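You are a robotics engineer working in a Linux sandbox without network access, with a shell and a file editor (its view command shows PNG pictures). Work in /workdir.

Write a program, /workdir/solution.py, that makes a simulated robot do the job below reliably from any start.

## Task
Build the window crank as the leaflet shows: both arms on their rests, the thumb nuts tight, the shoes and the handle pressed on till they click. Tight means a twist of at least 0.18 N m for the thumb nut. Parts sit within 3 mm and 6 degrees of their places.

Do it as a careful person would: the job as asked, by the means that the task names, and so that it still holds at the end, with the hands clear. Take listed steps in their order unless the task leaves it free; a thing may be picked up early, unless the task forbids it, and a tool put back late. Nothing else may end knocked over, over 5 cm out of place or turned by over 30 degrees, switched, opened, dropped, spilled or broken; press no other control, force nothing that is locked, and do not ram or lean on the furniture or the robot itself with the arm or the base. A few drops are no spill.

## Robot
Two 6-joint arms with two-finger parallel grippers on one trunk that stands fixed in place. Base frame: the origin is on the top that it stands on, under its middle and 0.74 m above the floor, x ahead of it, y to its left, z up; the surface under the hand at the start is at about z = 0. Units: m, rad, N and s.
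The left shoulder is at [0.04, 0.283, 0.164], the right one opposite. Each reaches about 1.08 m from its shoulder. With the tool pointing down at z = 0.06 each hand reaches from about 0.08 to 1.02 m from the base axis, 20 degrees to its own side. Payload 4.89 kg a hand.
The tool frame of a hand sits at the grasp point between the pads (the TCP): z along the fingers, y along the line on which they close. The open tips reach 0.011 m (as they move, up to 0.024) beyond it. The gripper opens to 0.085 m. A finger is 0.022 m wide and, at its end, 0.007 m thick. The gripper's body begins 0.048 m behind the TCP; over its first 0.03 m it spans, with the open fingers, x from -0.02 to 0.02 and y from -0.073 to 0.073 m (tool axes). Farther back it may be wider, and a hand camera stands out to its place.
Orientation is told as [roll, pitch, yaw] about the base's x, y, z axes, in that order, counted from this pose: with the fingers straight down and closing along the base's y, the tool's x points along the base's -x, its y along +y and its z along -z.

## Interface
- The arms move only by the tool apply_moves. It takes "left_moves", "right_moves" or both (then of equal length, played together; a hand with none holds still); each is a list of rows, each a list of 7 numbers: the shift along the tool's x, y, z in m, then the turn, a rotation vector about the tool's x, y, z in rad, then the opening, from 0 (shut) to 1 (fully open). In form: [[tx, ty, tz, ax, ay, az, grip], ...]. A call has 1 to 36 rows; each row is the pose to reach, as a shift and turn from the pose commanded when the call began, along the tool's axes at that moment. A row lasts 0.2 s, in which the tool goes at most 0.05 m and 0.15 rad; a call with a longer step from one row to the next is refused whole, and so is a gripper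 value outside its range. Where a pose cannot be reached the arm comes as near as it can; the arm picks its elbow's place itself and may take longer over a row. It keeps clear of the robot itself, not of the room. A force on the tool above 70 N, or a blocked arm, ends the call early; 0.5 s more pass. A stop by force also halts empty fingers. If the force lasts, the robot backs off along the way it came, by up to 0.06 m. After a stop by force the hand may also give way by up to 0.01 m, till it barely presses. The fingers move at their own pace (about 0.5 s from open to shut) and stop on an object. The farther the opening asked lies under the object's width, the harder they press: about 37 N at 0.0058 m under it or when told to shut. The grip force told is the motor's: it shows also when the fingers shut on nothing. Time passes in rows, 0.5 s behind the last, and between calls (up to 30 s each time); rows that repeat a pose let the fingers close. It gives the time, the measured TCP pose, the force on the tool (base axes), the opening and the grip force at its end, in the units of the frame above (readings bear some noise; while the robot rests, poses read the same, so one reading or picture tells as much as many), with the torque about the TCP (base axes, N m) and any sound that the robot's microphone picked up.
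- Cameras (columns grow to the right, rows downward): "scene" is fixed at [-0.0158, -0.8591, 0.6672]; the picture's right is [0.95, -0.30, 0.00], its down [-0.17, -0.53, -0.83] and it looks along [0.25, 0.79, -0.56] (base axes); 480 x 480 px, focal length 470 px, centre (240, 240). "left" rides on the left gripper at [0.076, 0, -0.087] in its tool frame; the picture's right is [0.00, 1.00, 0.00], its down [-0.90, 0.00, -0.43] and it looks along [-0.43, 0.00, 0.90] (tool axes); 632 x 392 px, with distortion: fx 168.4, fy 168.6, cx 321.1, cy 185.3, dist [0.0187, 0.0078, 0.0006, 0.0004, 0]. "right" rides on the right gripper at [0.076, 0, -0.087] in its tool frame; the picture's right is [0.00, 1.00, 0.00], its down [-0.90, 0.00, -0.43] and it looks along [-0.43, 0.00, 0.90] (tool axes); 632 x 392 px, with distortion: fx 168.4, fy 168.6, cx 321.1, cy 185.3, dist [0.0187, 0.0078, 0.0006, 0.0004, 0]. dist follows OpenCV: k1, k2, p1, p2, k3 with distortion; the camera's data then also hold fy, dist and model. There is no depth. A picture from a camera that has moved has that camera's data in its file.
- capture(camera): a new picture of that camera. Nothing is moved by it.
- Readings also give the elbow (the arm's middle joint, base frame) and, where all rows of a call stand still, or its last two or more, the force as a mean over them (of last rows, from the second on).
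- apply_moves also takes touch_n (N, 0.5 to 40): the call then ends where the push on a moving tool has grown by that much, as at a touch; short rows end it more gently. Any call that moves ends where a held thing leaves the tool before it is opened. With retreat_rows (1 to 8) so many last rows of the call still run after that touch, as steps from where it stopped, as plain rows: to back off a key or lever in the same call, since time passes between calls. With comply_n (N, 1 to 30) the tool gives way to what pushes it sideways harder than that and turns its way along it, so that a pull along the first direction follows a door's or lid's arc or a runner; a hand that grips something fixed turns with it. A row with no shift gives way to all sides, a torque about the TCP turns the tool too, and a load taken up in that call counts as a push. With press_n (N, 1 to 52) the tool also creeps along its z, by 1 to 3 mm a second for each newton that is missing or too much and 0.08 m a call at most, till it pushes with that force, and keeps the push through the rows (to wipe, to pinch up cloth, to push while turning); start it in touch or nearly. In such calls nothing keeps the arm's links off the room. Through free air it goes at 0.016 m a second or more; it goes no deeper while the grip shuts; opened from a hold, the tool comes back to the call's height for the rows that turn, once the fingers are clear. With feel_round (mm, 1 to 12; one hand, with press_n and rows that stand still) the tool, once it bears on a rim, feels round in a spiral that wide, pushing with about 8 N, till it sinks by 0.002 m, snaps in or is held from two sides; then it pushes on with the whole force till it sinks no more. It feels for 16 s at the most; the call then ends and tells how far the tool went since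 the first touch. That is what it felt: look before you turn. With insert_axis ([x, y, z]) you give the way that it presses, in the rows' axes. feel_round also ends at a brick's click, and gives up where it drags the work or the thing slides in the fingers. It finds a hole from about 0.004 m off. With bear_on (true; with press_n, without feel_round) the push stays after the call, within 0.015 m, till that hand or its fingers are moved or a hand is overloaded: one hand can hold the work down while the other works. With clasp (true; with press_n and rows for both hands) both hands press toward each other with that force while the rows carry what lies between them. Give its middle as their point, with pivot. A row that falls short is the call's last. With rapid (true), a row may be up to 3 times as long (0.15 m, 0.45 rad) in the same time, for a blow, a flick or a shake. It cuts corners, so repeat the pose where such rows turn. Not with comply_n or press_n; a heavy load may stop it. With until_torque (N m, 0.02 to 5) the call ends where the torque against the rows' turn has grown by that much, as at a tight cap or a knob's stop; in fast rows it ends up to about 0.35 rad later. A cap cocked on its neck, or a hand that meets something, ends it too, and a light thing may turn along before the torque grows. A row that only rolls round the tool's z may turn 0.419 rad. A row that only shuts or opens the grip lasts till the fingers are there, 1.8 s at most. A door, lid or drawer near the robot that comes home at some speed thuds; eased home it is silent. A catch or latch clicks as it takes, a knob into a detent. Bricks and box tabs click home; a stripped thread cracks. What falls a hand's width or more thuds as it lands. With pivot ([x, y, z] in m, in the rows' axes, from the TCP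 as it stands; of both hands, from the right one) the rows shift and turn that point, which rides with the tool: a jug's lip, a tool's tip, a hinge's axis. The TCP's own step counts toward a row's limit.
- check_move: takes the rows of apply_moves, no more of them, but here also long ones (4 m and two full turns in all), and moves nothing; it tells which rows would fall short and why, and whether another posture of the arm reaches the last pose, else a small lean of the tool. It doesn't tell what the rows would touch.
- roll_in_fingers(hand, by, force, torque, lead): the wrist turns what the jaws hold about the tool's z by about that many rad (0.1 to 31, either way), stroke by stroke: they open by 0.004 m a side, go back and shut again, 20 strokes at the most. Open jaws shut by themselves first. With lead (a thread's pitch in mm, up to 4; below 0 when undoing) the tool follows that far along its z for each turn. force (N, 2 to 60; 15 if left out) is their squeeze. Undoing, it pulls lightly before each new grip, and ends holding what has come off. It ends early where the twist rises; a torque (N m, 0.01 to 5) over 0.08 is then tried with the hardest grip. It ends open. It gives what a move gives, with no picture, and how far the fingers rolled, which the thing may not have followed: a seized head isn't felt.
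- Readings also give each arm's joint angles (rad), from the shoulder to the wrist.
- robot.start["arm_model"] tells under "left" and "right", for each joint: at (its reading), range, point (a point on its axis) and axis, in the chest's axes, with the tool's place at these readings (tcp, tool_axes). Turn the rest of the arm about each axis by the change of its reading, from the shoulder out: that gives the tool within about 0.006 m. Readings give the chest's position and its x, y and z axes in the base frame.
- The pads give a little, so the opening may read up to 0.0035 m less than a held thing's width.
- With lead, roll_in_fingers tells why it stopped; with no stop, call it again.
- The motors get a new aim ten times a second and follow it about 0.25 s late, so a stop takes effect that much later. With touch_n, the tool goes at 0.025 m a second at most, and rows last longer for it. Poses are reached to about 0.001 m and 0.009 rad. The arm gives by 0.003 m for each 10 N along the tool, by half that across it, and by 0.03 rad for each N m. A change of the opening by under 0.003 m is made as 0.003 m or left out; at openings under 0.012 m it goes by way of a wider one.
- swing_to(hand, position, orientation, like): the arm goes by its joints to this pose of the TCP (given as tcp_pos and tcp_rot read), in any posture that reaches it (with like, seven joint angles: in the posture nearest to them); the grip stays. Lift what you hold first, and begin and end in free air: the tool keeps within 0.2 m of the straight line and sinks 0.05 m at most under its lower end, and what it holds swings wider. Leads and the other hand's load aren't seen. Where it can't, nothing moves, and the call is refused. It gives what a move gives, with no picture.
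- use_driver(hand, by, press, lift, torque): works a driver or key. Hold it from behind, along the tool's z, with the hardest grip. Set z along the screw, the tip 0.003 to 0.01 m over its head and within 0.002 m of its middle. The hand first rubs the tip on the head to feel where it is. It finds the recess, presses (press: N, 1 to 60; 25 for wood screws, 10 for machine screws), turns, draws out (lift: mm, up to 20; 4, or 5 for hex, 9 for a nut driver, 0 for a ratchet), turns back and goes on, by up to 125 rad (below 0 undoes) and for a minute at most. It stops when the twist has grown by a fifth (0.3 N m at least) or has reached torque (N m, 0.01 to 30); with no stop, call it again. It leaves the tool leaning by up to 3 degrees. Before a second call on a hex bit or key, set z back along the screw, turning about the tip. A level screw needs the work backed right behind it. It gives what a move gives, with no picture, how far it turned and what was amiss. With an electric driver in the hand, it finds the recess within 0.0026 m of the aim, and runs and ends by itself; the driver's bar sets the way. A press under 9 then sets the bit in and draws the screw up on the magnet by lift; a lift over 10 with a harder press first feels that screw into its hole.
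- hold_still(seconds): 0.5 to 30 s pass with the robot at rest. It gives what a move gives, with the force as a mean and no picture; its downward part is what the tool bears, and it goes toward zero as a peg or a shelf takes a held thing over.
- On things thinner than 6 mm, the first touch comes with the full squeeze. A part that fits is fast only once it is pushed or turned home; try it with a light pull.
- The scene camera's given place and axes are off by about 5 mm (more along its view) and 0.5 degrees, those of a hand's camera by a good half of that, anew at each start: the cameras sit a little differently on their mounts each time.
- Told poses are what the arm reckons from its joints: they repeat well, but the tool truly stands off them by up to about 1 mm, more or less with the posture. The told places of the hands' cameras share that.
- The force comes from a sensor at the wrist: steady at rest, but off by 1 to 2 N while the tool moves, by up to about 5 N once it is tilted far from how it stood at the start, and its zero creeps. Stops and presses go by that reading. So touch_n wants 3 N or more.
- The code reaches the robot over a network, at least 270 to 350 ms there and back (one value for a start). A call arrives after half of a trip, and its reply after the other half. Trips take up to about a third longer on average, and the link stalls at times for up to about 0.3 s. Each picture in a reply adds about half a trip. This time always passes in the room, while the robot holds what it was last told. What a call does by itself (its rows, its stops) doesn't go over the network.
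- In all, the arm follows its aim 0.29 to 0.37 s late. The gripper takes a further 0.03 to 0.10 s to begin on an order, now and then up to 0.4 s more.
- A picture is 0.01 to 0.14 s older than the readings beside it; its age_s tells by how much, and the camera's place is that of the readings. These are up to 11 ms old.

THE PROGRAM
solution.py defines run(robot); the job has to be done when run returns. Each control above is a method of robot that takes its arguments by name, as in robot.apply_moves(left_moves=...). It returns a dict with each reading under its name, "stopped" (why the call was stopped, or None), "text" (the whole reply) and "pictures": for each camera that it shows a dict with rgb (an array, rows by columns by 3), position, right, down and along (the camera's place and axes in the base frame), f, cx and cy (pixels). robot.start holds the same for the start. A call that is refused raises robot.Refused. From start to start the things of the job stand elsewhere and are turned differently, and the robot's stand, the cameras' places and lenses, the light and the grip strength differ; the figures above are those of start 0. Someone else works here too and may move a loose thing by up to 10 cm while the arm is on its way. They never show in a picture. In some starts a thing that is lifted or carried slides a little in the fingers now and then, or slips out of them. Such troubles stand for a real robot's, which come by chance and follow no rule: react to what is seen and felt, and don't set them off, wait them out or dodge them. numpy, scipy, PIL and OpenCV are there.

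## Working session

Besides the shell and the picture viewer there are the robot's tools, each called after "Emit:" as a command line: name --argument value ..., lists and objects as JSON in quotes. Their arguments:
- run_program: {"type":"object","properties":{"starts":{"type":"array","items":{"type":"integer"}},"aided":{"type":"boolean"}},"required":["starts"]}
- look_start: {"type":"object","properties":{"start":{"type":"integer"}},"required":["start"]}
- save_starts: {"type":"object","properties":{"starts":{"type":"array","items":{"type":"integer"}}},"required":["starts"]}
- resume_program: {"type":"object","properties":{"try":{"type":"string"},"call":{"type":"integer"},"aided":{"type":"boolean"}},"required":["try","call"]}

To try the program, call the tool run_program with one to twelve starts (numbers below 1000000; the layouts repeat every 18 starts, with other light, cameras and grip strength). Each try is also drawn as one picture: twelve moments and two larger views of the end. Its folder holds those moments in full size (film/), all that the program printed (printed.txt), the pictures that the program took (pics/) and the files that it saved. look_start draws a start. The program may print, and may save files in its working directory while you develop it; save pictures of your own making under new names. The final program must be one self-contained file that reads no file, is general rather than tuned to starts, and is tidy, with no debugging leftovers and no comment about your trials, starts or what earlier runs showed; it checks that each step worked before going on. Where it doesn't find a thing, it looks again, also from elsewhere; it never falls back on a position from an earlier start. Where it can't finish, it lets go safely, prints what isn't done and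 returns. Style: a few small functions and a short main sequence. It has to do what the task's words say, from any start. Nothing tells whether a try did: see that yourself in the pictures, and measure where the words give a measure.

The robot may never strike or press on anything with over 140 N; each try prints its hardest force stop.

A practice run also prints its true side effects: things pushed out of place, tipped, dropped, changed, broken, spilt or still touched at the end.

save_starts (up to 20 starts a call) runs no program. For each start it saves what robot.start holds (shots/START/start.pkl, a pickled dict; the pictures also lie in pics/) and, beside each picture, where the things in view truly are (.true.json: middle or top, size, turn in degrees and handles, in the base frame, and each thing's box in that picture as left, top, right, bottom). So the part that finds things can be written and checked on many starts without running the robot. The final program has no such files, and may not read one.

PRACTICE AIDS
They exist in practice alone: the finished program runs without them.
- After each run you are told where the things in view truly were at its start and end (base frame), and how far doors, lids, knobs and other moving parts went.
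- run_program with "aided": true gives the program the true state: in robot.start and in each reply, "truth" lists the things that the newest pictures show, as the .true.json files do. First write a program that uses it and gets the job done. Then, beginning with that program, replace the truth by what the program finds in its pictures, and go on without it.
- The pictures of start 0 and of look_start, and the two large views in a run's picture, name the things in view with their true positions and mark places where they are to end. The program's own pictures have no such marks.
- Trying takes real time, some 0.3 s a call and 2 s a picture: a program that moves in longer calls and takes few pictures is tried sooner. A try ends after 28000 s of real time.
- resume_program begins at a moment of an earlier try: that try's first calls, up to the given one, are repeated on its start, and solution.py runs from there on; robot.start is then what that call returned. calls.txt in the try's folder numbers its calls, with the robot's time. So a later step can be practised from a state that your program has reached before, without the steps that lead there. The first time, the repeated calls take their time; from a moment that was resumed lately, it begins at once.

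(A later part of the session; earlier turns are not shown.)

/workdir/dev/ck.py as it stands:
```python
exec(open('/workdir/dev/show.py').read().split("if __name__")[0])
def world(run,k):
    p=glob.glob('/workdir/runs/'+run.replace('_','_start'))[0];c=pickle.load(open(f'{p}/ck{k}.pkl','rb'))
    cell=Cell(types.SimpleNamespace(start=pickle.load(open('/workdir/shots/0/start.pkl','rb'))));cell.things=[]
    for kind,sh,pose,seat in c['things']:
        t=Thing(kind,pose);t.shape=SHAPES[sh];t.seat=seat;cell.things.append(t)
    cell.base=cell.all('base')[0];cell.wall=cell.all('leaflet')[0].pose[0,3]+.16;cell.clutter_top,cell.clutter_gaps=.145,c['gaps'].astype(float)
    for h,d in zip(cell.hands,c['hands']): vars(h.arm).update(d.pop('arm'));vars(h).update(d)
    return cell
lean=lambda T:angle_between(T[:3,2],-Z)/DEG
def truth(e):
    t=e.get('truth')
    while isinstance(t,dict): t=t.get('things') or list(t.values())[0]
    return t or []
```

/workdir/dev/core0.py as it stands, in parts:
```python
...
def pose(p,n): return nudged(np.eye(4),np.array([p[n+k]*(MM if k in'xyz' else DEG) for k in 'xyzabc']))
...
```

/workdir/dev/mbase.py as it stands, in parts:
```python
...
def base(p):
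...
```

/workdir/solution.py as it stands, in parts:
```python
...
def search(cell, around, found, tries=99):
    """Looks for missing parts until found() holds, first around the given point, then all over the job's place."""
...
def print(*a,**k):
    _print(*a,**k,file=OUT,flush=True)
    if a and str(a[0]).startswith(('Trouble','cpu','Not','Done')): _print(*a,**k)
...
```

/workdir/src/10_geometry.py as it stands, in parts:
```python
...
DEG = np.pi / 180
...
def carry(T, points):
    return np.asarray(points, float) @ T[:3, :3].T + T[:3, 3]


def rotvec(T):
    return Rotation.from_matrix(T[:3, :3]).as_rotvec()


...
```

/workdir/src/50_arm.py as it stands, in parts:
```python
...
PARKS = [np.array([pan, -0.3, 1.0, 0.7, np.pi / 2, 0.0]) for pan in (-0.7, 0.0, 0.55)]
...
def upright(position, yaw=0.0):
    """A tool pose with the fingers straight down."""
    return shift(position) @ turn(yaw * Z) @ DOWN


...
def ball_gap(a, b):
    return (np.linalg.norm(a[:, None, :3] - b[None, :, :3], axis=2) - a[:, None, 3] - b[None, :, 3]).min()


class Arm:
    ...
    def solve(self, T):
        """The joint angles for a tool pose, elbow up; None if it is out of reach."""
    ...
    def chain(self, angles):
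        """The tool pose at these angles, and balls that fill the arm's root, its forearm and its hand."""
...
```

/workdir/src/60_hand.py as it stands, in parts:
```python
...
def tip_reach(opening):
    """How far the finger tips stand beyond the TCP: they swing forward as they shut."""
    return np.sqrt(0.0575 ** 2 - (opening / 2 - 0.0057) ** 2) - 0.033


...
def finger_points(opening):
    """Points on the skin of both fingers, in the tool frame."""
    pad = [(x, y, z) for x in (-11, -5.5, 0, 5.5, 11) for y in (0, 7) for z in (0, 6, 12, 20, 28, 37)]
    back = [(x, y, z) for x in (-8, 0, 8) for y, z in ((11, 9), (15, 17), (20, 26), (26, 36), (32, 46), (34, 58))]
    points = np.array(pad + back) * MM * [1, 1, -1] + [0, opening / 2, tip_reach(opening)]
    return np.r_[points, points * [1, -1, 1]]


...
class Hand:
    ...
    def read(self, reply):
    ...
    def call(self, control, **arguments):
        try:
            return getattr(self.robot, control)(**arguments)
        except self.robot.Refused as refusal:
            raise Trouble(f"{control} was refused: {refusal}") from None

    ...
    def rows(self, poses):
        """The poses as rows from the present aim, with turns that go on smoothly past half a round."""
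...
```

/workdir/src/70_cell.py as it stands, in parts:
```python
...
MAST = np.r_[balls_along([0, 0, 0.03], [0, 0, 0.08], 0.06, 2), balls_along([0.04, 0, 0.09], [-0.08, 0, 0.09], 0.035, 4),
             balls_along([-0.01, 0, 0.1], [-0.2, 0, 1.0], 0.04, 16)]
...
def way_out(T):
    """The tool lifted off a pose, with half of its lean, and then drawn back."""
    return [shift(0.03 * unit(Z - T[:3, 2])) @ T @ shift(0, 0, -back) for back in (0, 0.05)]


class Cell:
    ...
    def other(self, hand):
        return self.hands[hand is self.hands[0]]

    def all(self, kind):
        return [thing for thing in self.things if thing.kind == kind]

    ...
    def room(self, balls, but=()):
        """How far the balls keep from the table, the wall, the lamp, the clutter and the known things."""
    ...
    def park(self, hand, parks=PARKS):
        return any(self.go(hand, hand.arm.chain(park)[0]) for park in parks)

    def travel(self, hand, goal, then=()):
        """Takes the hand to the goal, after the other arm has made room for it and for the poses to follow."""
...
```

```bash
cd /workdir; awk '/== step 4/,0' runs/042_start137/trace.txt | grep -v "notice\|objection" | cut -c1-175 | head -60
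```

```text
== step 4 at call 223
arm
 #230 inspect arm True [430.  179.2  21.2] tilt0 3s ERR[1.5 0.1 0.2] t0/0
  plan arm 0s left cost-0.0 lean0/0 goal[384.8 -33.9  77.3] tilt0
  #234 refit arm d[-0.  -0.1 -0.4] r[-0.  -0.1  0.2] s0.83 ERR[ 1.5 -0.2 -0.3] t0/0
  #238 refit arm held d[-0.2 -0.1  0. ] r[-0.   0.5 -0. ] s0.67 ERR[1.2 0.1 0.8] t0/1
  #239 picked o17.5
  #242 INJECTED drop at row 11
Trouble: the arm slipped out of the fingers
   hunt arm 3.01
   hunt arm 2.79
 #266 HUNT arm True b[-209.2  -44.6   16.5] 26s ERR[0.3 1.6 0.4] t0/1
 #272 inspect arm True [375.3 177.6   7.6] tilt0 4s ERR[ 0.6  1.2 -1.4] t0/0
  plan arm 0s None
  plan arm 0s left cost0.8 lean0/0 goal[192.2  43.7   3.5] tilt0
  #276 refit arm d[-0.4 -0.2 -0.1] r[ 0.  -0.   0.2] s0.76 ERR[ 0.3  0.9 -1.5] t0/0
  #280 refit arm held d[0.  0.4 0. ] r[0.  0.1 0.3] s0.70 ERR[ 0.8 -0.3  1.7] t0/0
  #281 picked o16.3
 #293 inspect arm True [192.6  44.4  -0.1] tilt0 4s ERR[-0.9  1.2 -0.1] t0/0
  plan arm 0s left cost0.5 lean0/0 goal[384.6 -33.1  77.2] tilt0
  #297 refit arm d[-0.3 -0.4 -0.3] r[0. 0. 0.] s0.71 ERR[-1.2  0.9 -0.4] t0/0
Trouble: the fingers did not close on the arm
 #320 inspect arm True [199.6  48.8  -0.2] tilt0 5s ERR[-0.8  1.8 -0.2] t0/0
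  plan arm 0s right cost0.4 lean0/0 goal[384.4 -33.2  77.2] tilt0
  #326 refit arm d[-0.8 -0.1 -0.2] r[0.  0.  0.7] s0.64 ERR[-1.1  2.1 -0.5] t0/0
Trouble: the fingers did not close on the arm
 #349 inspect arm True [191.3  43.4  -0.7] tilt0 5s ERR[-0.1  1.9 -0.7] t0/0
  plan arm 0s None
  plan arm 0s None
  plan arm 0s None
  plan arm 0s None
  plan arm 0s None
  plan arm 0s None
  plan arm 0s None
  plan arm 0s None
  plan arm 0s None
  plan arm 0s None
  plan arm 0s None
  plan arm 0s None
  plan arm 0s None
  plan arm 0s None
  plan arm 0s None
  #359 shoved 1s to b[-100.3 -165.8    6.9]
   hunt arm 3.45
   hunt arm 3.21
 #380 HUNT arm True b[ -73.2 -161.1    6.6] 28s ERR[-1.3  1.1 -1.1] t0/0
 #386 inspect arm True [191.   47.3  -0.2] tilt0 4s ERR[-1.1  1.3 -0.2] t0/0
  plan arm 0s right cost1.9 lean0/0 goal[384.3 -33.6  77.2] tilt0
  #392 refit arm d[-0.3 -0.5 -0.1] r[0.  0.  0.7] s0.60 ERR[-0.9  1.1 -0.3] t0/0
Trouble: the fingers did not close on the arm
 #409 inspect arm True [191.8  48.2  -0.3] tilt0 4s ERR[-0.7  1.3 -0.3] t0/0
  plan arm 0s None
  plan arm 0s left cost1.6 lean0/0 goal[171.9  22.3   0.5] tilt0
  #415 refit arm d[ 0.2 -0.1 -0.4] r[ 0.1  0.  -0.8] s0.68 ERR[-1.1  0.7 -0.8] t0/0
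  #419 refit arm held d[-0.9  0.   0. ] r[-0.   0.4  0.1] s0.57 ERR[ 0.3 -0.6  1.2] t0/0
  #420 picked o17.9
 #432 inspect arm True [171.7  23.2   0.1] tilt0 3s ERR[-1.4  1.1  0.1] t0/0
  plan arm 0s left cost0.4 lean0/0 goal[384.3 -34.3  77.2] tilt0
  #436 refit arm d[-0.3 -0.3 -0.3] r[ 0.  0. -0.] s0.60 ERR[-1.8  0.8 -0.2] t0/0
Trouble: the fingers did not close on the arm
```

```bash
cd /workdir && awk -F'\t' '{print}' runs/042_start137/calls.txt | sed -n '297,304p;326,333p;415,421p' | cut -c1-420; grep -n "#29[89]\|#30[0-3]" runs/042_start137/trace.txt | cut -c1-200; ./py dev/show.py 042_137 297:300 326:300 415:300 419:300
```

```text
297 665.8 s capture
298 667.1 s apply_moves
299 669.5 s apply_moves
300 670.8 s apply_moves
301 672.6 s apply_moves
302 674.1 s apply_moves
303 675.5 s apply_moves
304 677.1 s apply_moves
326 724.5 s capture
327 725.8 s apply_moves
328 728.2 s apply_moves
329 729.6 s apply_moves
330 731.3 s apply_moves
331 732.7 s apply_moves
332 734.1 s apply_moves
333 735.7 s apply_moves
415 938.9 s capture
416 940.2 s apply_moves
417 942.6 s apply_moves
418 944.0 s apply_moves
419 944.3 s capture
420 946.0 s apply_moves
421 946.4 s check_move
```

View /tmp/a.png

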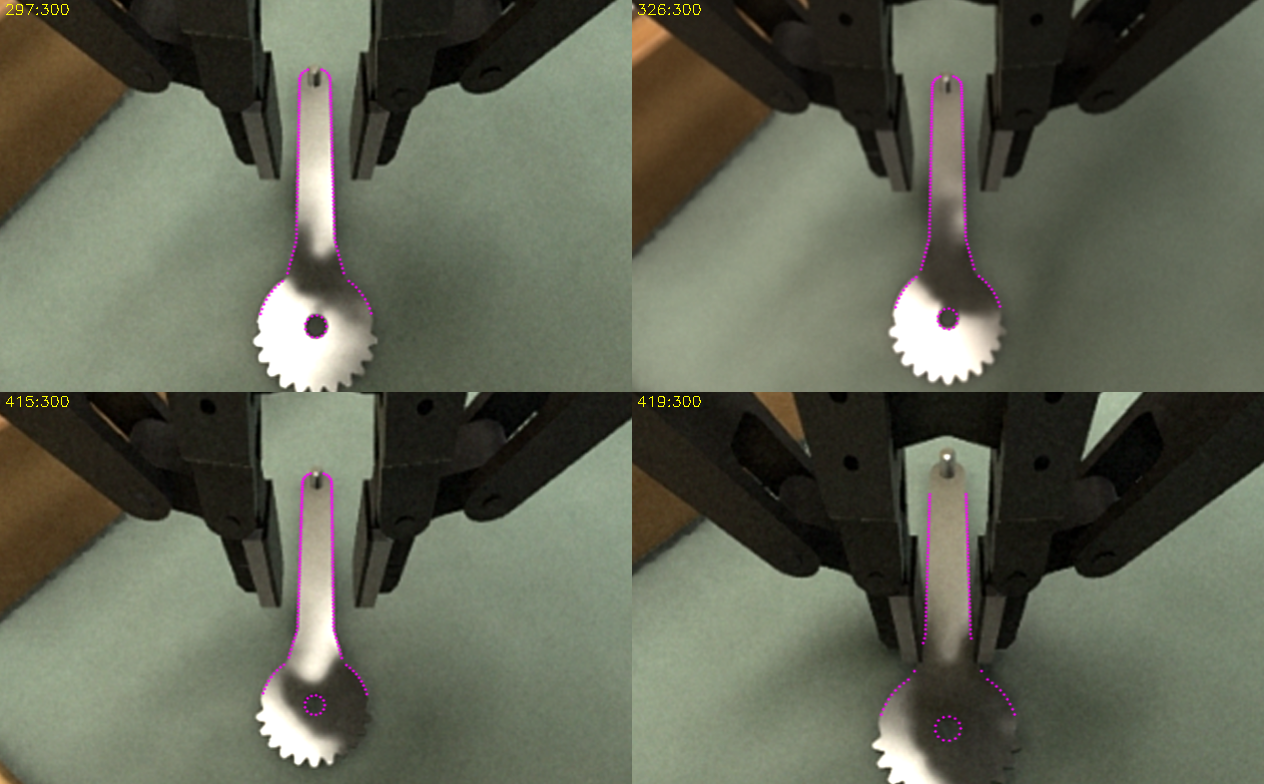

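```bash
cd /workdir && python3 - <<'E'
import re,glob,collections,numpy as np
D=collections.defaultdict(list)
for f in sorted(glob.glob('runs/0[34]*/trace.txt')):
    kind=None
    for l in open(f):
        m=re.search(r'refit (\w+) held',l)
        if m: kind=m[1]
        m=re.search(r'picked o([\d.]+)',l)
        if m: D[kind].append(float(m[1]))
for k,v in D.items(): print(k,len(v),np.percentile(v,[0,2,10,25,50,75,90,98,100]).round(1))
E
cat > /tmp/p.py <<'E'
def run(robot):
    s=robot.start
    print({k:s[k] for k in s if k.startswith('left') or k.startswith('right')})
    print(s['text'])
E
cp solution.py /tmp/keep.py; cp /tmp/p.py solution.py
```

```text
worm 59 [ 9.5  9.5  9.5  9.6  9.6  9.7  9.9 15.1 16. ]
bushing 145 [21.1 21.1 21.2 21.5 21.7 22.  22.1 22.1 22.1]
arm 97 [16.3 16.7 17.5 17.5 17.6 17.7 17.7 17.7 17.9]
cover 57 [52.8 57.9 57.9 58.  58.  58.1 58.1 58.1 58.3]
nut 158 [25.1 25.1 25.2 25.3 25.6 25.9 26.  26.1 26.1]
shoe 156 [16.7 16.8 17.5 17.6 17.7 18.  18.  18.1 18.1]
handle 49 [ 6.6  6.6  6.7  6.7  6.8  6.8 18.5 18.9 19.4]
```

Emit:
resume_program --try "042_start137" --call 300

```text
start 137: the program ran to its end; ended at 671 s after 0 calls; force stops 0; side effects: crank arm1 is still touched; picture: runs/043_start137/film.png
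truly, at the start (base frame, m): crank operator base middle [0.386, -0.065, 0.056], turned -87.0 degrees; bushing middle [0.247, 0.181, 0.015], turned 57.0 degrees; gear arm middle [0.373, 0.27, 0.028], turned 180.0 degrees; bushing middle [0.263, 0.333, 0.006], turned -40.0 degrees; gear arm middle [0.373, 0.18, 0.028], turned 180.0 degrees; worm shaft middle [0.402, -0.346, 0.025], turned -91.0 degrees; gear cover middle [0.324, -0.441, 0.018], turned -118.0 degrees; slide shoe middle [0.188, 0.174, 0.016], turned 110.0 degrees; thumb nut middle [0.22, -0.315, 0.018], turned -89.0 degrees; slide shoe middle [0.171, 0.272, 0.007], turned 140.0 degrees; thumb nut middle [0.33, -0.295, 0.012], turned -36.0 degrees; crank handle middle [0.215, -0.392, 0.019], turned -21.0 degrees; leaflet middle [0.59, -0.08, 0.133], turned -90.0 degrees; gear parts board middle [0.33, 0.225, 0.011], turned -90.0 degrees
truly, at the end (base frame, m): crank operator base middle [0.386, -0.065, 0.056], turned -87.0 degrees; bushing middle [0.385, -0.034, 0.072], turned 49.0 degrees; gear arm middle [0.373, 0.27, 0.028], turned 180.0 degrees; bushing middle [0.388, -0.096, 0.072], turned -4.0 degrees; gear arm middle [0.22, -0.005, 0.007], turned -60.0 degrees; worm shaft middle [0.371, -0.066, 0.08], turned -87.0 degrees; gear cover middle [0.324, -0.441, 0.018], turned -118.0 degrees; thumb nut middle [0.22, -0.315, 0.018], turned -89.0 degrees; thumb nut middle [0.33, -0.295, 0.012], turned -36.0 degrees; crank handle middle [0.215, -0.392, 0.019], turned -22.0 degrees; gear parts board middle [0.33, 0.225, 0.011], turned -90.0 degrees; leaflet middle [0.59, -0.08, 0.133], turned -90.0 degrees; worm parts board middle [0.326, -0.394, 0.013], turned -91.0 degrees
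{'left_tcp_pos': [0.219, -0.0031, 0.0276], 'left_tcp_rot': [-0.002, 0.002, -1.051], 'left_force': [0.1, 1.8, 6.8], 'left_mean force': [0.26, 1.39, 4.95], 'left_wrist_torque': [-0.16, 0.15, 0.05], 'left_opening': 0.0, 'left_grip_force': 14.3, 'left_joint angles': [0.909, 0.216, 0.0, 2.264, 2.478, 1.569, -0.141], 'left_elbow': [0.11, 0.3441, 0.579], 'right_tcp_pos': [0.3205, -0.464, 0.6275], 'right_tcp_rot': [0.003, 0.002, -0.696], 'right_force': [0.7, 1.2, 0.2], 'right_mean force': [0.6, 1.05, 0.27], 'right_wrist_torque': [-0.18, 0.11, 0.0], 'right_opening': 0.0847, 'right_grip_force': 0.0, 'right_joint angles': [-0.702, -0.298, 0.0, 1.0, 0.7, 1.567, -0.005], 'right_elbow': [-0.031, -0.334, 0.5699], "left joints allow a turn about the tool's z of": [2.793, -3.142]}
clock: 670.8
left_tcp_pos: [0.219, -0.0031, 0.0276]
left_tcp_rot: [-0.002, 0.002, -1.051]
left_force: [0.1, 1.8, 6.8]
left_mean force: [0.26, 1.39, 4.95]
left_wrist_torque: [-0.16, 0.15, 0.05]
left_opening: 0.0
left_grip_force: 14.3
left_joint angles: [0.909, 0.216, 0.0, 2.264, 2.478, 1.569, -0.141]
left_elbow: [0.11, 0.3441, 0.579]
right_tcp_pos: [0.3205, -0.464, 0.6275]
right_tcp_rot: [0.003, 0.002, -0.696]
right_force: [0.7, 1.2, 0.2]
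right_mean force: [0.6, 1.05, 0.27]
right_wrist_torque: [-0.18, 0.11, 0.0]
right_opening: 0.0847
right_grip_force: 0.0
right_joint angles: [-0.702, -0.298, 0.0, 1.0, 0.7, 1.567, -0.005]
right_elbow: [-0.031, -0.334, 0.5699]
left joints allow a turn about the tool's z of: [2.793, -3.142]
chest position: [0.0, -0.0001, 0.164]
chest axes: [[1.0, 0.0, 0.0], [0.0, 1.0, 0.0], [0.0, 0.0, 1.0]]
```

```bash
cd /workdir && cp /tmp/keep.py solution.py; awk '/== step 11/,0' runs/042_start139/trace.txt | grep -v "notice\|refit base\|picked\|^   hunt" | sed -E 's/ +/ /g' | cut -c1-135 | uniq -c | sed -E 's/^ +1 //' | head -130
```

```text
== step 11 at call 746
shoe on
 #753 inspect shoe True [ 121.5 -106.6 7.8] tilt0 2s ERR[0.5 0.4 0.6] t0/0
 plan shoe 0s left cost0.5 lean0/0 goal[ 304.6 -181.4 88.3] tilt0
 #759 refit shoe d[0.1 0.9 0.2] r[-0. -0. -0.] s0.56 ERR[0.6 1.3 0.8] t0/0
 #763 refit shoe held d[-0.3 -0.4 -0. ] r[ 0. 0.1 -0. ] s0.39 ERR[ 0.3 -0.7 -0.8] t0/0
 #767 HOLD shoe x0 d[0.5 0.1 0.2] r[ 0. 0.3 -0. ] ev-8>7 ERR[ 0.9 0.4 -0.1] t1/0 0s
 #767 refit arm held d[0.2 0. 0. ] r[-0. 0. -0.2] s0.65 ERR[ 1.6 0. -0.9] t0/0
 #773 apply l {'touch_n': 5} p[ 304.9 -182. 119. ] f[ 0.7 0. -0.1] o17.7 stopped in row 10 (left hand): touch
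 #774 apply l {'press_n': 8, 'feel_round': 4} p[ 305.4 -182.5 111.7] f[0.5 0.5 0.9] o17.7 the left tool went since the first touch: [0.
 entered 2.6
 sits shoe [-2.1 0.6 5.5] [0.6 0.9 0. ] 0.66
 sits shoe [ 0.4 -0.6 1.1] [ 1. -0.5 -0. ] 0.50
== step 12 at call 781
shoe clicked
 #784 refit arm held d[ 0.1 -0.5 0.1] r[ 0. -0. -0.8] s0.67 ERR[ 0.5 -0.4 -0.8] t0/0
 pin [-156.1 2.4 91.1]
 #800 refit arm held d[-0. 0.3 -0.1] r[ 0. -0. 1.1] s0.81 ERR[ 1.5 -1.1 -0.9] t0/0
 pin [-156.2 0.2 91. ]
 #805 apply l {'touch_n': 5} p[ 303.5 -182.4 120.3] f[0.2 0.2 0.6] o0.0 stopped in row 5 (left hand): touch
 0.0:2:0.0 0.2:6:0.0 0.4:10:0.0 #809 apply l {} p[ 303.3 -182.6 118.8] f[-1.3 2.5 19.8] o0.0 heard: snap
 1.5:20:0.0
 #815 refit arm held d[ 0.3 0.2 -0. ] r[ 0. -0. 0.1] s0.83 ERR[ 2.1 -0.9 -0.9] t0/0
 pin [-155.9 0.1 91. ]
== step 13 at call 815
shoe on
 #824 inspect shoe True [133.7 78.9 8.8] tilt88 4s ERR[-0.2 0.7 -0.2] t86/88
 plan shoe 0s right cost3.1 lean28/30 goal[220. 141.6 11. ] tilt30
 #830 refit shoe d[ 0.6 -0.7 0. ] r[0. 0. 1.] s0.58 ERR[ 0.3 0. -0.2] t86/88
 #834 refit shoe held d[ 0.7 -0.2 -0. ] r[ 0. -0.1 -0.3] s0.36 ERR[ 0.7 -0.5 0.2] t87/88
 #847 inspect shoe True [218.6 139. 7.6] tilt0 2s ERR[ 0.6 -0. 0.3] t0/0
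 plan shoe 2s None
 plan shoe 1s right cost0.4 lean0/0 goal[220. 141.6 7.5] tilt0
 #851 refit shoe d[-0.1 -0.3 0.3] r[0. 0. 0.] s0.68 ERR[ 0.5 -0.3 0.7] t0/0
 #855 refit shoe held d[-0.1 -0.1 -0. ] r[-0. -0. 0.] s0.32 ERR[ 0.5 0.2 -0.7] t0/0
 #859 apply r {'touch_n': 5} p[220.3 142.1 36.4] f[-2.4 -2.4 -0.1] o17.7 stopped in row 9 (right hand): touch
 #868 inspect shoe True [219.9 141.4 7.7] tilt0 2s ERR[-0.1 0.4 0.4] t0/0
 plan shoe 2s None
 plan shoe 1s left cost0.4 lean0/0 goal[220. 141.6 7.5] tilt0
 #874 refit shoe d[-0.2 0.4 0.4] r[0. 0. 0.] s0.59 ERR[-0.3 0.7 0.8] t0/0
 #878 refit shoe held d[ 0.4 0.1 -0. ] r[0. 0. 0.] s0.35 ERR[ 1.1 0.5 -0.8] t0/0
 #882 INJECTED drop at row 3
Trouble: the shoe slipped out of the fingers
 #906 HUNT shoe True b[-473.5 -104.6 8.3] 15s ERR[-0.2 0.3 0.4] t0/2
 #912 inspect shoe True [218. 141.3 7.8] tilt0 2s ERR[-0. 0.3 0.6] t0/0
 plan shoe 2s None
 plan shoe 1s right cost0.4 lean0/0 goal[220. 142.3 7.5] tilt0
 #918 refit shoe d[ 0.2 -0.8 0.3] r[0. 0. 0.] s0.45 ERR[ 0.2 -0.5 0.9] t0/0
 #922 refit shoe held d[ 0.1 -0.3 -0. ] r[0. 0. 0.] s0.32 ERR[ 0.5 -0.7 -0.9] t0/0
 #935 inspect shoe True [220.2 142.7 7.4] tilt0 2s ERR[ 0.2 -0.3 0.1] t0/0
 plan shoe 2s None
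 plan shoe 1s right cost0.4 lean0/0 goal[220. 142.3 7.5] tilt0
 #939 refit shoe d[-0.1 -0. 0.3] r[0. 0. 0.] s0.56 ERR[ 0.1 -0.3 0.5] t0/0
 #943 refit shoe held d[ 0.4 -0.2 -0. ] r[ 0.1 -0.1 -0. ] s0.24 ERR[-0.2 0.1 -0.5] t0/0
 #956 inspect shoe True [220.6 142.7 7.6] tilt0 2s ERR[0.6 0.7 0.3] t0/0
 plan shoe 2s None
 plan shoe 1s left cost0.4 lean0/0 goal[220. 142.3 7.5] tilt0
 #963 refit shoe d[-0.7 0.2 0.3] r[-0. 0. -0.] s0.51 ERR[-0.1 1. 0.6] t0/0
 #967 refit shoe held d[-0. 0.4 -0. ] r[ 0.1 0.1 -0. ] s0.35 ERR[ 0.1 0.4 -0.6] t0/0
 #980 inspect shoe True [220.5 142.4 7.8] tilt0 2s ERR[-0.5 0.4 0.5] t0/0
 plan shoe 2s None
 plan shoe 1s right cost0.4 lean0/0 goal[220. 142.3 7.5] tilt0
 #987 refit shoe d[ 0.4 -0.7 0.3] r[0. 0. 0.] s0.60 ERR[-0. -0.3 0.8] t0/0
 #991 refit shoe held d[ 0.3 -0.1 -0. ] r[ 0. 0. -0.] s0.22 ERR[ 0.5 -0.3 -0.8] t0/0
 #1004 inspect shoe True [219.7 142.5 7.7] tilt0 2s ERR[-0.3 0.5 0.5] t0/0
 plan shoe 2s None
 plan shoe 1s left cost0.4 lean0/0 goal[220. 142.3 7.5] tilt0
 #1011 refit shoe d[-0.6 0.5 0.3] r[-0. 0. 0.] s0.57 ERR[-0.8 1. 0.8] t0/0
 #1015 refit shoe held d[ 0.2 0.3 -0. ] r[-0. 0. -0.] s0.33 ERR[ 1.4 0.7 -0.8] t0/0
 #1019 apply l {'touch_n': 5} p[220. 141.9 27.3] f[ 0.4 -0.5 0. ] o17.7 stopped in row 11 (left hand): touch
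 #1028 inspect shoe True [220.1 142. 7.9] tilt0 2s ERR[0.1 1. 0.6] t0/0
 plan shoe 2s None
 plan shoe 1s right cost0.4 lean0/0 goal[220. 142.3 7.5] tilt0
 #1035 refit shoe d[ 0.4 -0.6 0.4] r[-0. 0. -0.] s0.52 ERR[0.5 0.4 1. ] t0/0
 #1039 refit shoe held d[ 0.4 -0.1 -0. ] r[0. 0. 0.] s0.17 ERR[ 0.4 0.6 -1. ] t0/0
Trouble: the shoe could not be stood up
 #1057 inspect shoe True [220.4 142.8 7.3] tilt0 2s ERR[ 0.4 -0.2 0.1] t0/0
 plan shoe 2s None
 plan shoe 0s right cost0.4 lean0/0 goal[220. 142.4 7.5] tilt0
 #1061 refit shoe d[ 0.1 -0.2 0.4] r[0. 0. 0.] s0.51 ERR[ 0.4 -0.3 0.4] t0/0
 #1065 refit shoe held d[-0. -0.4 -0. ] r[-0. 0. -0.] s0.24 ERR[-0.3 0.4 -0.4] t0/0
 #1069 INJECTED drop at row 2
Trouble: the shoe slipped out of the fingers
 #1095 HUNT shoe True b[-474.6 -101.3 8.4] 15s ERR[-0.2 0.3 0.6] t0/1
 #1101 inspect shoe True [220.8 142.1 7.6] tilt0 2s ERR[-0.2 0.1 0.3] t0/0
 plan shoe 2s None
 plan shoe 1s right cost0.4 lean0/0 goal[220. 142.5 7.5] tilt0
 #1105 refit shoe d[-0.1 0.1 0.3] r[-0. 0. -0.] s0.66 ERR[-0.3 0.2 0.7] t0/0
 #1109 refit shoe held d[-0.1 -0.2 -0. ] r[-0. 0.1 -0. ] s0.33 ERR[-0.1 0.2 -0.7] t0/0
 #1122 inspect shoe True [219.8 142.2 7.6] tilt0 2s ERR[-0.2 0.2 0.3] t0/0
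 plan shoe 2s None
 plan shoe 1s right cost0.4 lean0/0 goal[220. 142.5 7.5] tilt0
 #1126 refit shoe d[ 0. -0.3 0.4] r[-0. 0. 0.] s0.68 ERR[-0.2 -0.1 0.7] t0/0
 #1130 refit shoe held d[ 0.2 -0.3 0. ] r[-0.1 0. 0. ] s0.38 ERR[ 0.4 -0.1 -0.7] t0/0
 #1143 inspect shoe True [220.7 143.1 7.7] tilt0 2s ERR[-0.3 0.1 0.4] t0/0
 plan shoe 2s None
 plan shoe 1s left cost0.4 lean0/0 goal[220. 142.5 7.5] tilt0
 #1150 refit shoe d[-0.5 0.5 0.4] r[-0. -0. 0.] s0.58 ERR[-0.8 0.6 0.8] t0/0
 #1154 refit shoe held d[ 0. -0. -0.] r[-0.1 0. 0. ] s0.38 ERR[ 0.9 -0.5 -0.8] t0/0
 #1167 inspect shoe True [220.2 142.3 8.2] tilt0 2s ERR[-0.8 0.3 1. ] t0/0
 plan shoe 2s None
 plan shoe 1s right cost0.4 lean0/0 goal[220. 142.5 7.5] tilt0
 #1174 refit shoe d[ 0.6 -0.8 0.3] r[0. 0. 0.] s0.57 ERR[-0.2 -0.5 1.3] t0/0
 #1178 refit shoe held d[ 0.4 -0.4 -0. ] r[ 0. -0.1 -0. ] s0.26 ERR[ 0. -0. -1.3] t0/0
 #1191 inspect shoe True [220.1 143. 7.7] tilt0 2s ERR[0.1 0. 0.5] t0/0
 plan shoe 2s None
 plan shoe 1s right cost0.4 lean0/0 goal[220. 142.5 7.5] tilt0
 #1195 refit shoe d[-0.1 -0.4 0.2] r[ 0. -0. -0.] s0.54 ERR[-0. -0.3 0.7] t0/0
 #1199 refit shoe held d[-0.3 0.2 0. ] r[ 0. -0. -0.] s0.26 ERR[-0. 0. -0.7] t0/0
 #1212 inspect shoe True [219.9 142.8 7.5] tilt0 2s ERR[-0.1 -0.2 0.2] t0/0
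 plan shoe 2s None
 plan shoe 0s left cost0.4 lean0/0 goal[220. 142.5 7.5] tilt0
 #1218 refit shoe d[-0.7 -0. 0.4] r[ 0. -0. 0.] s0.57 ERR[-0.7 -0.2 0.6] t0/0
 #1222 refit shoe held d[ 0.2 0.1 -0. ] r[-0.1 0.1 -0. ] s0.36 ERR[ 1.2 0.2 -0.6] t0/0
Trouble: the shoe could not be stood up
 #1240 inspect shoe True [219.9 142.5 7.8] tilt0 2s ERR[-0.1 0.5 0.5] t0/0
 plan shoe 0s right cost0.5 lean0/0 goal[ 285.7 -493.8 88.8] tilt0
 #1247 refit shoe d[ 0.8 -0.8 0.3] r[-0. 0. -0.] s0.54 ERR[ 0.6 -0.2 0.9] t0/0
 #1251 refit shoe held d[ 0.2 -0.6 -0. ] r[ 0.1 -0. -0. ] s0.34 ERR[ 0.3 -0.2 -0.9] t0/0
 #1255 HOLD shoe x0 d[-0.2 0.6 -0. ] r[ 0.1 -0.6 0. ] ev0>8 ERR[ 0.2 0.1 -1.1] t0/1 0s
 #1255 refit arm held d[ 0. -0.1 -0. ] r[-0. -0. -0.5] s0.75 ERR[-1. -0.2 -0.8] t0/0
 entered 2.6
 sits shoe [-1.6 -0.4 5.4] [-0.1 -0.5 -0. ] 0.50
 sits shoe [ 0.8 0.2 -0. ] [-0.8 -0.3 0. ] 0.37
== step 14 at call 1264
shoe clicked
 #1267 refit arm held d[-0.3 0.2 -0.1] r[-0. 0. -0.] s0.69 ERR[-1.3 0.1 -0.9] t0/0
 pin [156.2 -0.3 90.9]
Trouble: no hand can reach [ 0.3 -0.5 0.1]
 #1275 refit arm held d[-0.1 0.1 -0.1] r[-0. 0. -0.2] s0.65 ERR[-1.2 -0. -0.9] t0/0
```

```bash
cd /workdir && cat > /tmp/r.py <<'E'
exec(open('/workdir/dev/ck.py').read())
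cell=world('042_139',14)
print(cell.base.pose[:3,3],[f.pose[:3,3] for f in cell.all('foot')])
shoe=[s for s in cell.all('shoe') if s.seat[0,3]>0][0];print(shoe.middle)
def why(hand,T,gap):
    q=hand.arm.solve(T)
    if q is None: return 'noIK'
    T,root,fore,front=hand.arm.chain(q);f=np.pad(carry(T,finger_points(gap)),((0,0),(0,1)))
    tool,moving=np.r_[front[-10:],f[::5]],np.r_[root[9:],fore,front,f[::5]]
    return f"room{cell.room(f)*1e3:.0f}/{cell.room(np.r_[fore,front])*1e3:.0f} own{ball_gap(root,np.r_[front,tool])*1e3:.0f} fore{ball_gap(fore,tool)*1e3:.0f} mast{ball_gap(MAST,moving)*1e3:.0f} other"+str([round(ball_gap(moving,np.concatenate(cell.other(hand).arm.chain(p)[1:]))*1e3) for p in PARKS])
P=shoe.middle+tip_reach(.018)*Z
for hand in cell.hands:
    for spin in (0,180,20,-20,160,200,90,270):
        T=upright(P,rotvec(cell.base.pose)[2]+spin*DEG)
        print(hand.side,spin,[why(hand,t,.04) for t in [T,way_out(T)[1]]])
E
./py /tmp/r.py; grep -h objection runs/04[12]*/trace.txt runs/03[4-7]*/trace.txt | sed -E 's/ +/ /g' | cut -c1-110 | awk '{print $3,$(NF-6),$(NF-5),$(NF-4),$(NF-3),$(NF-2),$(NF-1)}' | sort | uniq -c | sort -k1nr | head -40
```

```text
[ 0.3 -0.3 -0. ] [array([0.1, 0.4, 0. ]), array([ 0.1, -0.4,  0. ])]
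[ 0.3 -0.5  0.1]
left 0 ['noIK', 'noIK']
left 180 ['noIK', 'noIK']
left 20 ['noIK', 'noIK']
left -20 ['noIK', 'noIK']
left 160 ['noIK', 'noIK']
left 200 ['noIK', 'noIK']
left 90 ['noIK', 'noIK']
left 270 ['noIK', 'noIK']
right 0 ['room11/63 own52 fore78 mast49 other[221, 270, 277]', 'room76/141 own95 fore78 mast25 other[213, 256, 282]']
right 180 ['room11/63 own79 fore78 mast49 other[221, 270, 277]', 'room76/141 own105 fore78 mast25 other[213, 256, 282]']
right 20 ['room11/63 own34 fore78 mast49 other[221, 270, 277]', 'room76/141 own82 fore78 mast25 other[213, 256, 282]']
right -20 ['room11/63 own71 fore78 mast49 other[221, 270, 277]', 'room76/141 own97 fore78 mast25 other[213, 256, 282]']
right 160 ['room11/63 own71 fore78 mast49 other[221, 270, 277]', 'room76/141 own97 fore78 mast25 other[213, 256, 282]']
right 200 ['room11/63 own85 fore78 mast49 other[221, 270, 277]', 'room76/141 own115 fore78 mast25 other[213, 256, 282]']
right 90 ['room11/63 own57 fore78 mast49 other[221, 270, 277]', 'room76/136 own95 fore78 mast25 other[213, 256, 282]']
right 270 ['room11/63 own75 fore78 mast49 other[221, 270, 277]', 'room76/136 own101 fore78 mast25 other[213, 256, 282]']
      2 r own 275/384 other 76/52 mast 45
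      2 r own 275/419 other 69/40 mast 51
      2 r own 276/486 other 53/24 mast 62
      1 l own 226/287 other 62/110 mast 186
      1 l own 230/294 other 58/107 mast 184
      1 l own 231/290 other 62/98 mast 182
      1 l own 245/241 other 69/75 mast 188
      1 l own 250/291 other 353/686 mast 234
      1 l own 250/291 other 437/642 mast 234
      1 l own 278/367 other 39/173 mast 78
      1 l own 43/40 other 310/605 mast 118
      1 l own 43/40 other 335/627 mast 118
      1 l own 43/40 other 349/585 mast 118
      1 l own 74/43 other 385/638 mast 320
      1 l own 74/43 other 421/612 mast 320
      1 l own 74/43 other 447/594 mast 320
      1 r own 249/287 other 354/715 mast 243
      1 r own 249/287 other 441/677 mast 243
      1 r own 249/288 other 354/709 mast 241
      1 r own 249/288 other 440/671 mast 241
      1 r own 250/288 other 354/712 mast 241
      1 r own 250/288 other 354/721 mast 245
      1 r own 250/288 other 440/672 mast 241
      1 r own 250/288 other 442/685 mast 245
      1 r own 275/390 other 54/204 mast 110
      1 r own 275/406 other 62/24 mast 56
      1 r own 275/411 other 63/24 mast 56
      1 r own 275/451 other 37/12 mast 42
      1 r own 275/465 other 60/192 mast 138
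      1 r own 276/367 other 44/166 mast 123
      1 r own 276/399 other 63/24 mast 56
      1 r own 278/463 other 50/18 mast 74
      1 r own 278/509 other 44/37 mast 51
      1 r own 279/514 other 34/26 mast 40
      1 r own 280/473 other 38/19 mast 69
      1 r own 280/473 other 49/19 mast 69
      1 r own 289/518 other 41/16 mast 62
```

```bash
cd /workdir && cat > /tmp/x.py <<'E'
def experiment(cell):
    hand=cell.hands[1]
    cell.park(cell.hands[0]);cell.travel(hand,upright([.33,-.47,.2]))
    for P in ([.286,-.494,.115],[.286,-.494,.2],[.286,-.494,.25],[.27,-.5,.2],[.26,-.52,.2],[.25,-.53,.2],[.24,-.55,.2],[.22,-.57,.2],[.2,-.58,.2],[.2,-.6,.25],[.17,-.62,.25],[.15,-.62,.3],[.12,-.63,.3],[.12,-.6,.35]):
        T=upright(P);q=hand.arm.solve(T)
        if q is None: print(P,'noIK');continue
        _,root,fore,front=hand.arm.chain(q);mv=np.r_[root[9:],fore,front]
        d=np.linalg.norm(MAST[:,None,:3]-mv[None,:,:3],axis=2)-MAST[:,None,3]-mv[None,:,3];i,j=np.unravel_index(d.argmin(),d.shape)
        t=hand.call('check_move',**hand.rows([T]))['text']
        _print(P,f"mast{d.min()*1e3:.0f} at z{MAST[i,2]:.2f} ball{j} own{ball_gap(root,front)*1e3:.0f}",t[:200].replace('\n',' '))
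E
./mk /workdir/runs/042_start139/ck14.pkl 14 /tmp/x.py
```

```text
        t=hand.call('check_move',**hand.rows([T]))['text']
        _print(P,f"mast{d.min()*1e3:.0f} at z{MAST[i,2]:.2f} ball{j} own{ball_gap(root,front)*1e3:.0
```

Emit:
resume_program --try "042_start139" --call 1264

```text
start 139: the program ran to its end; ended at 3226 s after 18 calls; force stops 0; side effects: none; picture: runs/044_start139/film.png
truly, at the start (base frame, m): crank operator base middle [0.297, -0.338, 0.056], turned -93.0 degrees; bushing middle [0.442, -0.062, 0.006], turned 48.0 degrees; gear arm middle [0.323, 0.02, 0.028], turned -180.0 degrees; bushing middle [0.383, -0.128, 0.006], turned -69.0 degrees; gear arm middle [0.323, -0.07, 0.028], turned -180.0 degrees; worm shaft middle [0.343, -0.597, 0.025], turned -94.0 degrees; gear cover middle [0.126, -0.737, 0.009], turned -15.0 degrees; slide shoe middle [0.121, -0.107, 0.007], turned -20.0 degrees; thumb nut middle [0.371, -0.739, 0.018], turned 6.0 degrees; slide shoe middle [0.134, 0.078, 0.009], turned 15.0 degrees; thumb nut middle [0.395, -0.641, 0.018], turned -144.0 degrees; crank handle middle [0.154, -0.636, 0.019], turned -25.0 degrees; worm parts board middle [0.265, -0.642, 0.013], turned -94.0 degrees; leaflet middle [0.541, -0.338, 0.133], turned -89.0 degrees; gear parts board middle [0.28, -0.025, 0.011], turned -90.0 degrees; olive pizza slice middle [0.2, -1.1, 0.021], turned -90.0 degrees
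truly, at the end (base frame, m): crank operator base middle [0.295, -0.338, 0.056], turned -93.0 degrees; bushing middle [0.293, -0.369, 0.072], turned 13.0 degrees; gear arm middle [0.29, -0.426, 0.085], turned -93.0 degrees; bushing middle [0.296, -0.306, 0.072], turned 132.0 degrees; gear arm middle [0.3, -0.25, 0.085], turned 87.0 degrees; worm shaft middle [0.28, -0.336, 0.08], turned 87.0 degrees; gear cover middle [0.296, -0.338, 0.092], turned 87.0 degrees; slide shoe middle [0.304, -0.182, 0.089], turned 119.0 degrees; thumb nut middle [0.293, -0.369, 0.109], turned -56.0 degrees; slide shoe middle [0.286, -0.495, 0.09], turned -174.0 degrees; thumb nut middle [0.297, -0.306, 0.109], turned -154.0 degrees; crank handle middle [0.154, -0.636, 0.019], turned -25.0 degrees; worm parts board middle [0.265, -0.643, 0.013], turned -94.0 degrees; leaflet middle [0.542, -0.338, 0.133], turned -89.0 degrees
[0.286, -0.494, 0.115] mast51 at z0.46 ball10 own62 every row is in reach
[0.286, -0.494, 0.2] mast26 at z0.46 ball10 own100 every row is in reach
[0.286, -0.494, 0.25] mast26 at z0.46 ball10 own133 every row is in reach
[0.27, -0.5, 0.2] mast19 at z0.46 ball11 own90 every row is in reach
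[0.26, -0.52, 0.2] mast26 at z0.46 ball12 own87 every row is in reach
[0.25, -0.53, 0.2] mast27 at z0.46 ball13 own82 every row is in reach
[0.24, -0.55, 0.2] mast29 at z0.46 ball13 own84 every row is in reach
[0.22, -0.57, 0.2] mast40 at z0.40 ball13 own81 every row is in reach
[0.2, -0.58, 0.2] mast55 at z0.40 ball13 own74 every row is in reach
[0.2, -0.6, 0.25] mast76 at z0.46 ball13 own123 every row is in reach
[0.17, -0.62, 0.25] mast114 at z0.40 ball13 own123 every row is in reach
[0.15, -0.62, 0.3] mast142 at z0.40 ball13 own156 every row is in reach
[0.12, -0.63, 0.3] mast186 at z0.40 ball13 own156 every row is in reach
[0.12, -0.6, 0.35] mast207 at z0.40 ball13 own176 every row is in reach
cpu 1 calls 1282
```

```bash
cd /workdir && cat > /tmp/x.py <<'E'
def experiment(cell):
    hand=cell.hands[1];rng=np.random.default_rng(1);done=set()
    cell.park(cell.hands[0]);cell.travel(hand,upright([.33,-.47,.2]))
    out=[]
    for _ in range(6000):
        P=rng.uniform([.2,-.56,.15],[.32,-.38,.35]);T=upright(P);q=hand.arm.solve(T)
        if q is None: continue
        _,root,fore,front=hand.arm.chain(q);mv=np.r_[root[9:],fore,front]
        d=np.linalg.norm(MAST[:,None,:3]-mv[None,:,:3],axis=2)-MAST[:,None,3]-mv[None,:,3];i,j=np.unravel_index(d.argmin(),d.shape)
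        key=(int(d.min()//.004),j>11)
        if key in done or d.min()>.024 or ball_gap(root,front)<.05: continue
        done.add(key)
        t=hand.call('check_move',**hand.rows([T]))['text']
        out.append((d.min(),f"{P*1e3} mast{d.min()*1e3:.0f} z{MAST[i,2]:.2f} ball{j} own{ball_gap(root,front)*1e3:.0f} "+t[:150].replace('\n',' ')))
    for _,o in sorted(out): _print(o)
E
./mk /workdir/runs/042_start139/ck14.pkl 14 /tmp/x.py
```

```text
        out.append((d.min(),f"{P*1e3} mast{d.min()*1e3:.0f} z{MAST[i,2]:.2f} ball{j} own{ball_gap(ro
    for _,o in sorted(out): _print(o)
```

Emit:
resume_program --try "042_start139" --call 1264

```text
start 139: the program ran to its end; ended at 3240 s after 49 calls; force stops 0; side effects: none; picture: runs/045_start139/film.png
truly, at the start (base frame, m): crank operator base middle [0.297, -0.338, 0.056], turned -93.0 degrees; bushing middle [0.442, -0.062, 0.006], turned 48.0 degrees; gear arm middle [0.323, 0.02, 0.028], turned -180.0 degrees; bushing middle [0.383, -0.128, 0.006], turned -69.0 degrees; gear arm middle [0.323, -0.07, 0.028], turned -180.0 degrees; worm shaft middle [0.343, -0.597, 0.025], turned -94.0 degrees; gear cover middle [0.126, -0.737, 0.009], turned -15.0 degrees; slide shoe middle [0.121, -0.107, 0.007], turned -20.0 degrees; thumb nut middle [0.371, -0.739, 0.018], turned 6.0 degrees; slide shoe middle [0.134, 0.078, 0.009], turned 15.0 degrees; thumb nut middle [0.395, -0.641, 0.018], turned -144.0 degrees; crank handle middle [0.154, -0.636, 0.019], turned -25.0 degrees; worm parts board middle [0.265, -0.642, 0.013], turned -94.0 degrees; leaflet middle [0.541, -0.338, 0.133], turned -89.0 degrees; gear parts board middle [0.28, -0.025, 0.011], turned -90.0 degrees; olive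 pizza slice middle [0.2, -1.1, 0.021], turned -90.0 degrees
truly, at the end (base frame, m): crank operator base middle [0.295, -0.338, 0.056], turned -93.0 degrees; gear arm middle [0.29, -0.426, 0.085], turned -93.0 degrees; gear arm middle [0.3, -0.25, 0.085], turned 87.0 degrees; worm shaft middle [0.28, -0.336, 0.08], turned 87.0 degrees; gear cover middle [0.296, -0.338, 0.092], turned 87.0 degrees; slide shoe middle [0.304, -0.182, 0.089], turned 119.0 degrees; thumb nut middle [0.293, -0.369, 0.109], turned -56.0 degrees; slide shoe middle [0.286, -0.495, 0.09], turned -174.0 degrees; thumb nut middle [0.297, -0.306, 0.109], turned -154.0 degrees; crank handle middle [0.154, -0.636, 0.019], turned -25.0 degrees; worm parts board middle [0.265, -0.643, 0.013], turned -94.0 degrees; leaflet middle [0.542, -0.338, 0.133], turned -89.0 degrees
 -444.9  311. ] mast-24 z0.40 ball11 own135 every row is in reach
[ 226.  -485.4  242.6] mast-21 z0.40 ball13 own78 right hand would fall short: row 1 (row 1: the arm would meet the robot's body; short by 0.015 m and 0.0 rad; no clear posture reaches the last pose f
[ 206.7 -490.6  262.1] mast-17 z0.34 ball13 own85 right hand would fall short: row 1 (row 1: the arm would meet the robot's body; short by 0.036 m and 0.0 rad; another posture of the arm reaches the l
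[ 260.7 -418.7  209. ] mast-17 z0.40 ball10 own74 every row is in reach
[ 243.8 -479.3  223.5] mast-15 z0.40 ball11 own75 every row is in reach
[ 226.  -502.   258.3] mast-13 z0.40 ball13 own96 right hand would fall short: row 1 (row 1: the arm would meet the robot's body; short by 0.013 m and 0.0 rad; no clear posture reaches the last pose f
[ 225.9 -473.9  314. ] mast-10 z0.40 ball12 own140 right hand would fall short: row 1 (row 1: the arm would meet the robot's body; short by 0.007 m and 0.0 rad; no clear posture reaches the last pose f
[ 275.8 -449.1  156.4] mast-8 z0.46 ball10 own54 every row is in reach
[ 275.  -435.1  254.3] mast-8 z0.46 ball10 own118 every row is in reach
[ 223.6 -516.2  248.8] mast-7 z0.40 ball13 own91 every row is in reach
[ 280.4 -435.3  182.7] mast-3 z0.46 ball10 own71 every row is in reach
[ 213.2 -523.4  206.8] mast-3 z0.40 ball13 own52 right hand would fall short: row 1 (row 1: the arm would meet the robot's body; short by 0.009 m and 0.0 rad; no clear posture reaches the last pose f
[ 224.4 -512.8  300.1] mast2 z0.40 ball13 own135 every row is in reach
[ 261.1 -468.   300.6] mast4 z0.40 ball10 own150 every row is in reach
[ 282.8 -469.9  165.4] mast7 z0.46 ball10 own71 every row is in reach
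[ 200.7 -512.8  234.2] mast7 z0.34 ball13 own63 right hand would fall short: row 1 (row 1: the arm would meet the robot's body; short by 0.043 m and 0.0 rad; no clear posture reaches the last pose f
[ 208.8 -513.6  302.6] mast8 z0.40 ball13 own130 every row is in reach
[ 270.4 -408.9  295.3] mast9 z0.46 ball10 own149 every row is in reach
[ 237.1 -488.8  338.2] mast12 z0.40 ball12 own168 every row is in reach
[ 292.3 -465.4  179.8] mast13 z0.46 ball10 own85 every row is in reach
[ 202.4 -508.   306.1] mast18 z0.40 ball13 own128 every row is in reach
[ 293.2 -449.7  333.5] mast20 z0.46 ball10 own194 every row is in reach
[ 204.1 -526.4  284.9] mast21 z0.40 ball13 own116 every row is in reach
[ 286.4 -409.6  206.4] mast23 z0.46 ball10 own88 every row is in reach
cpu 3 calls 1313
```

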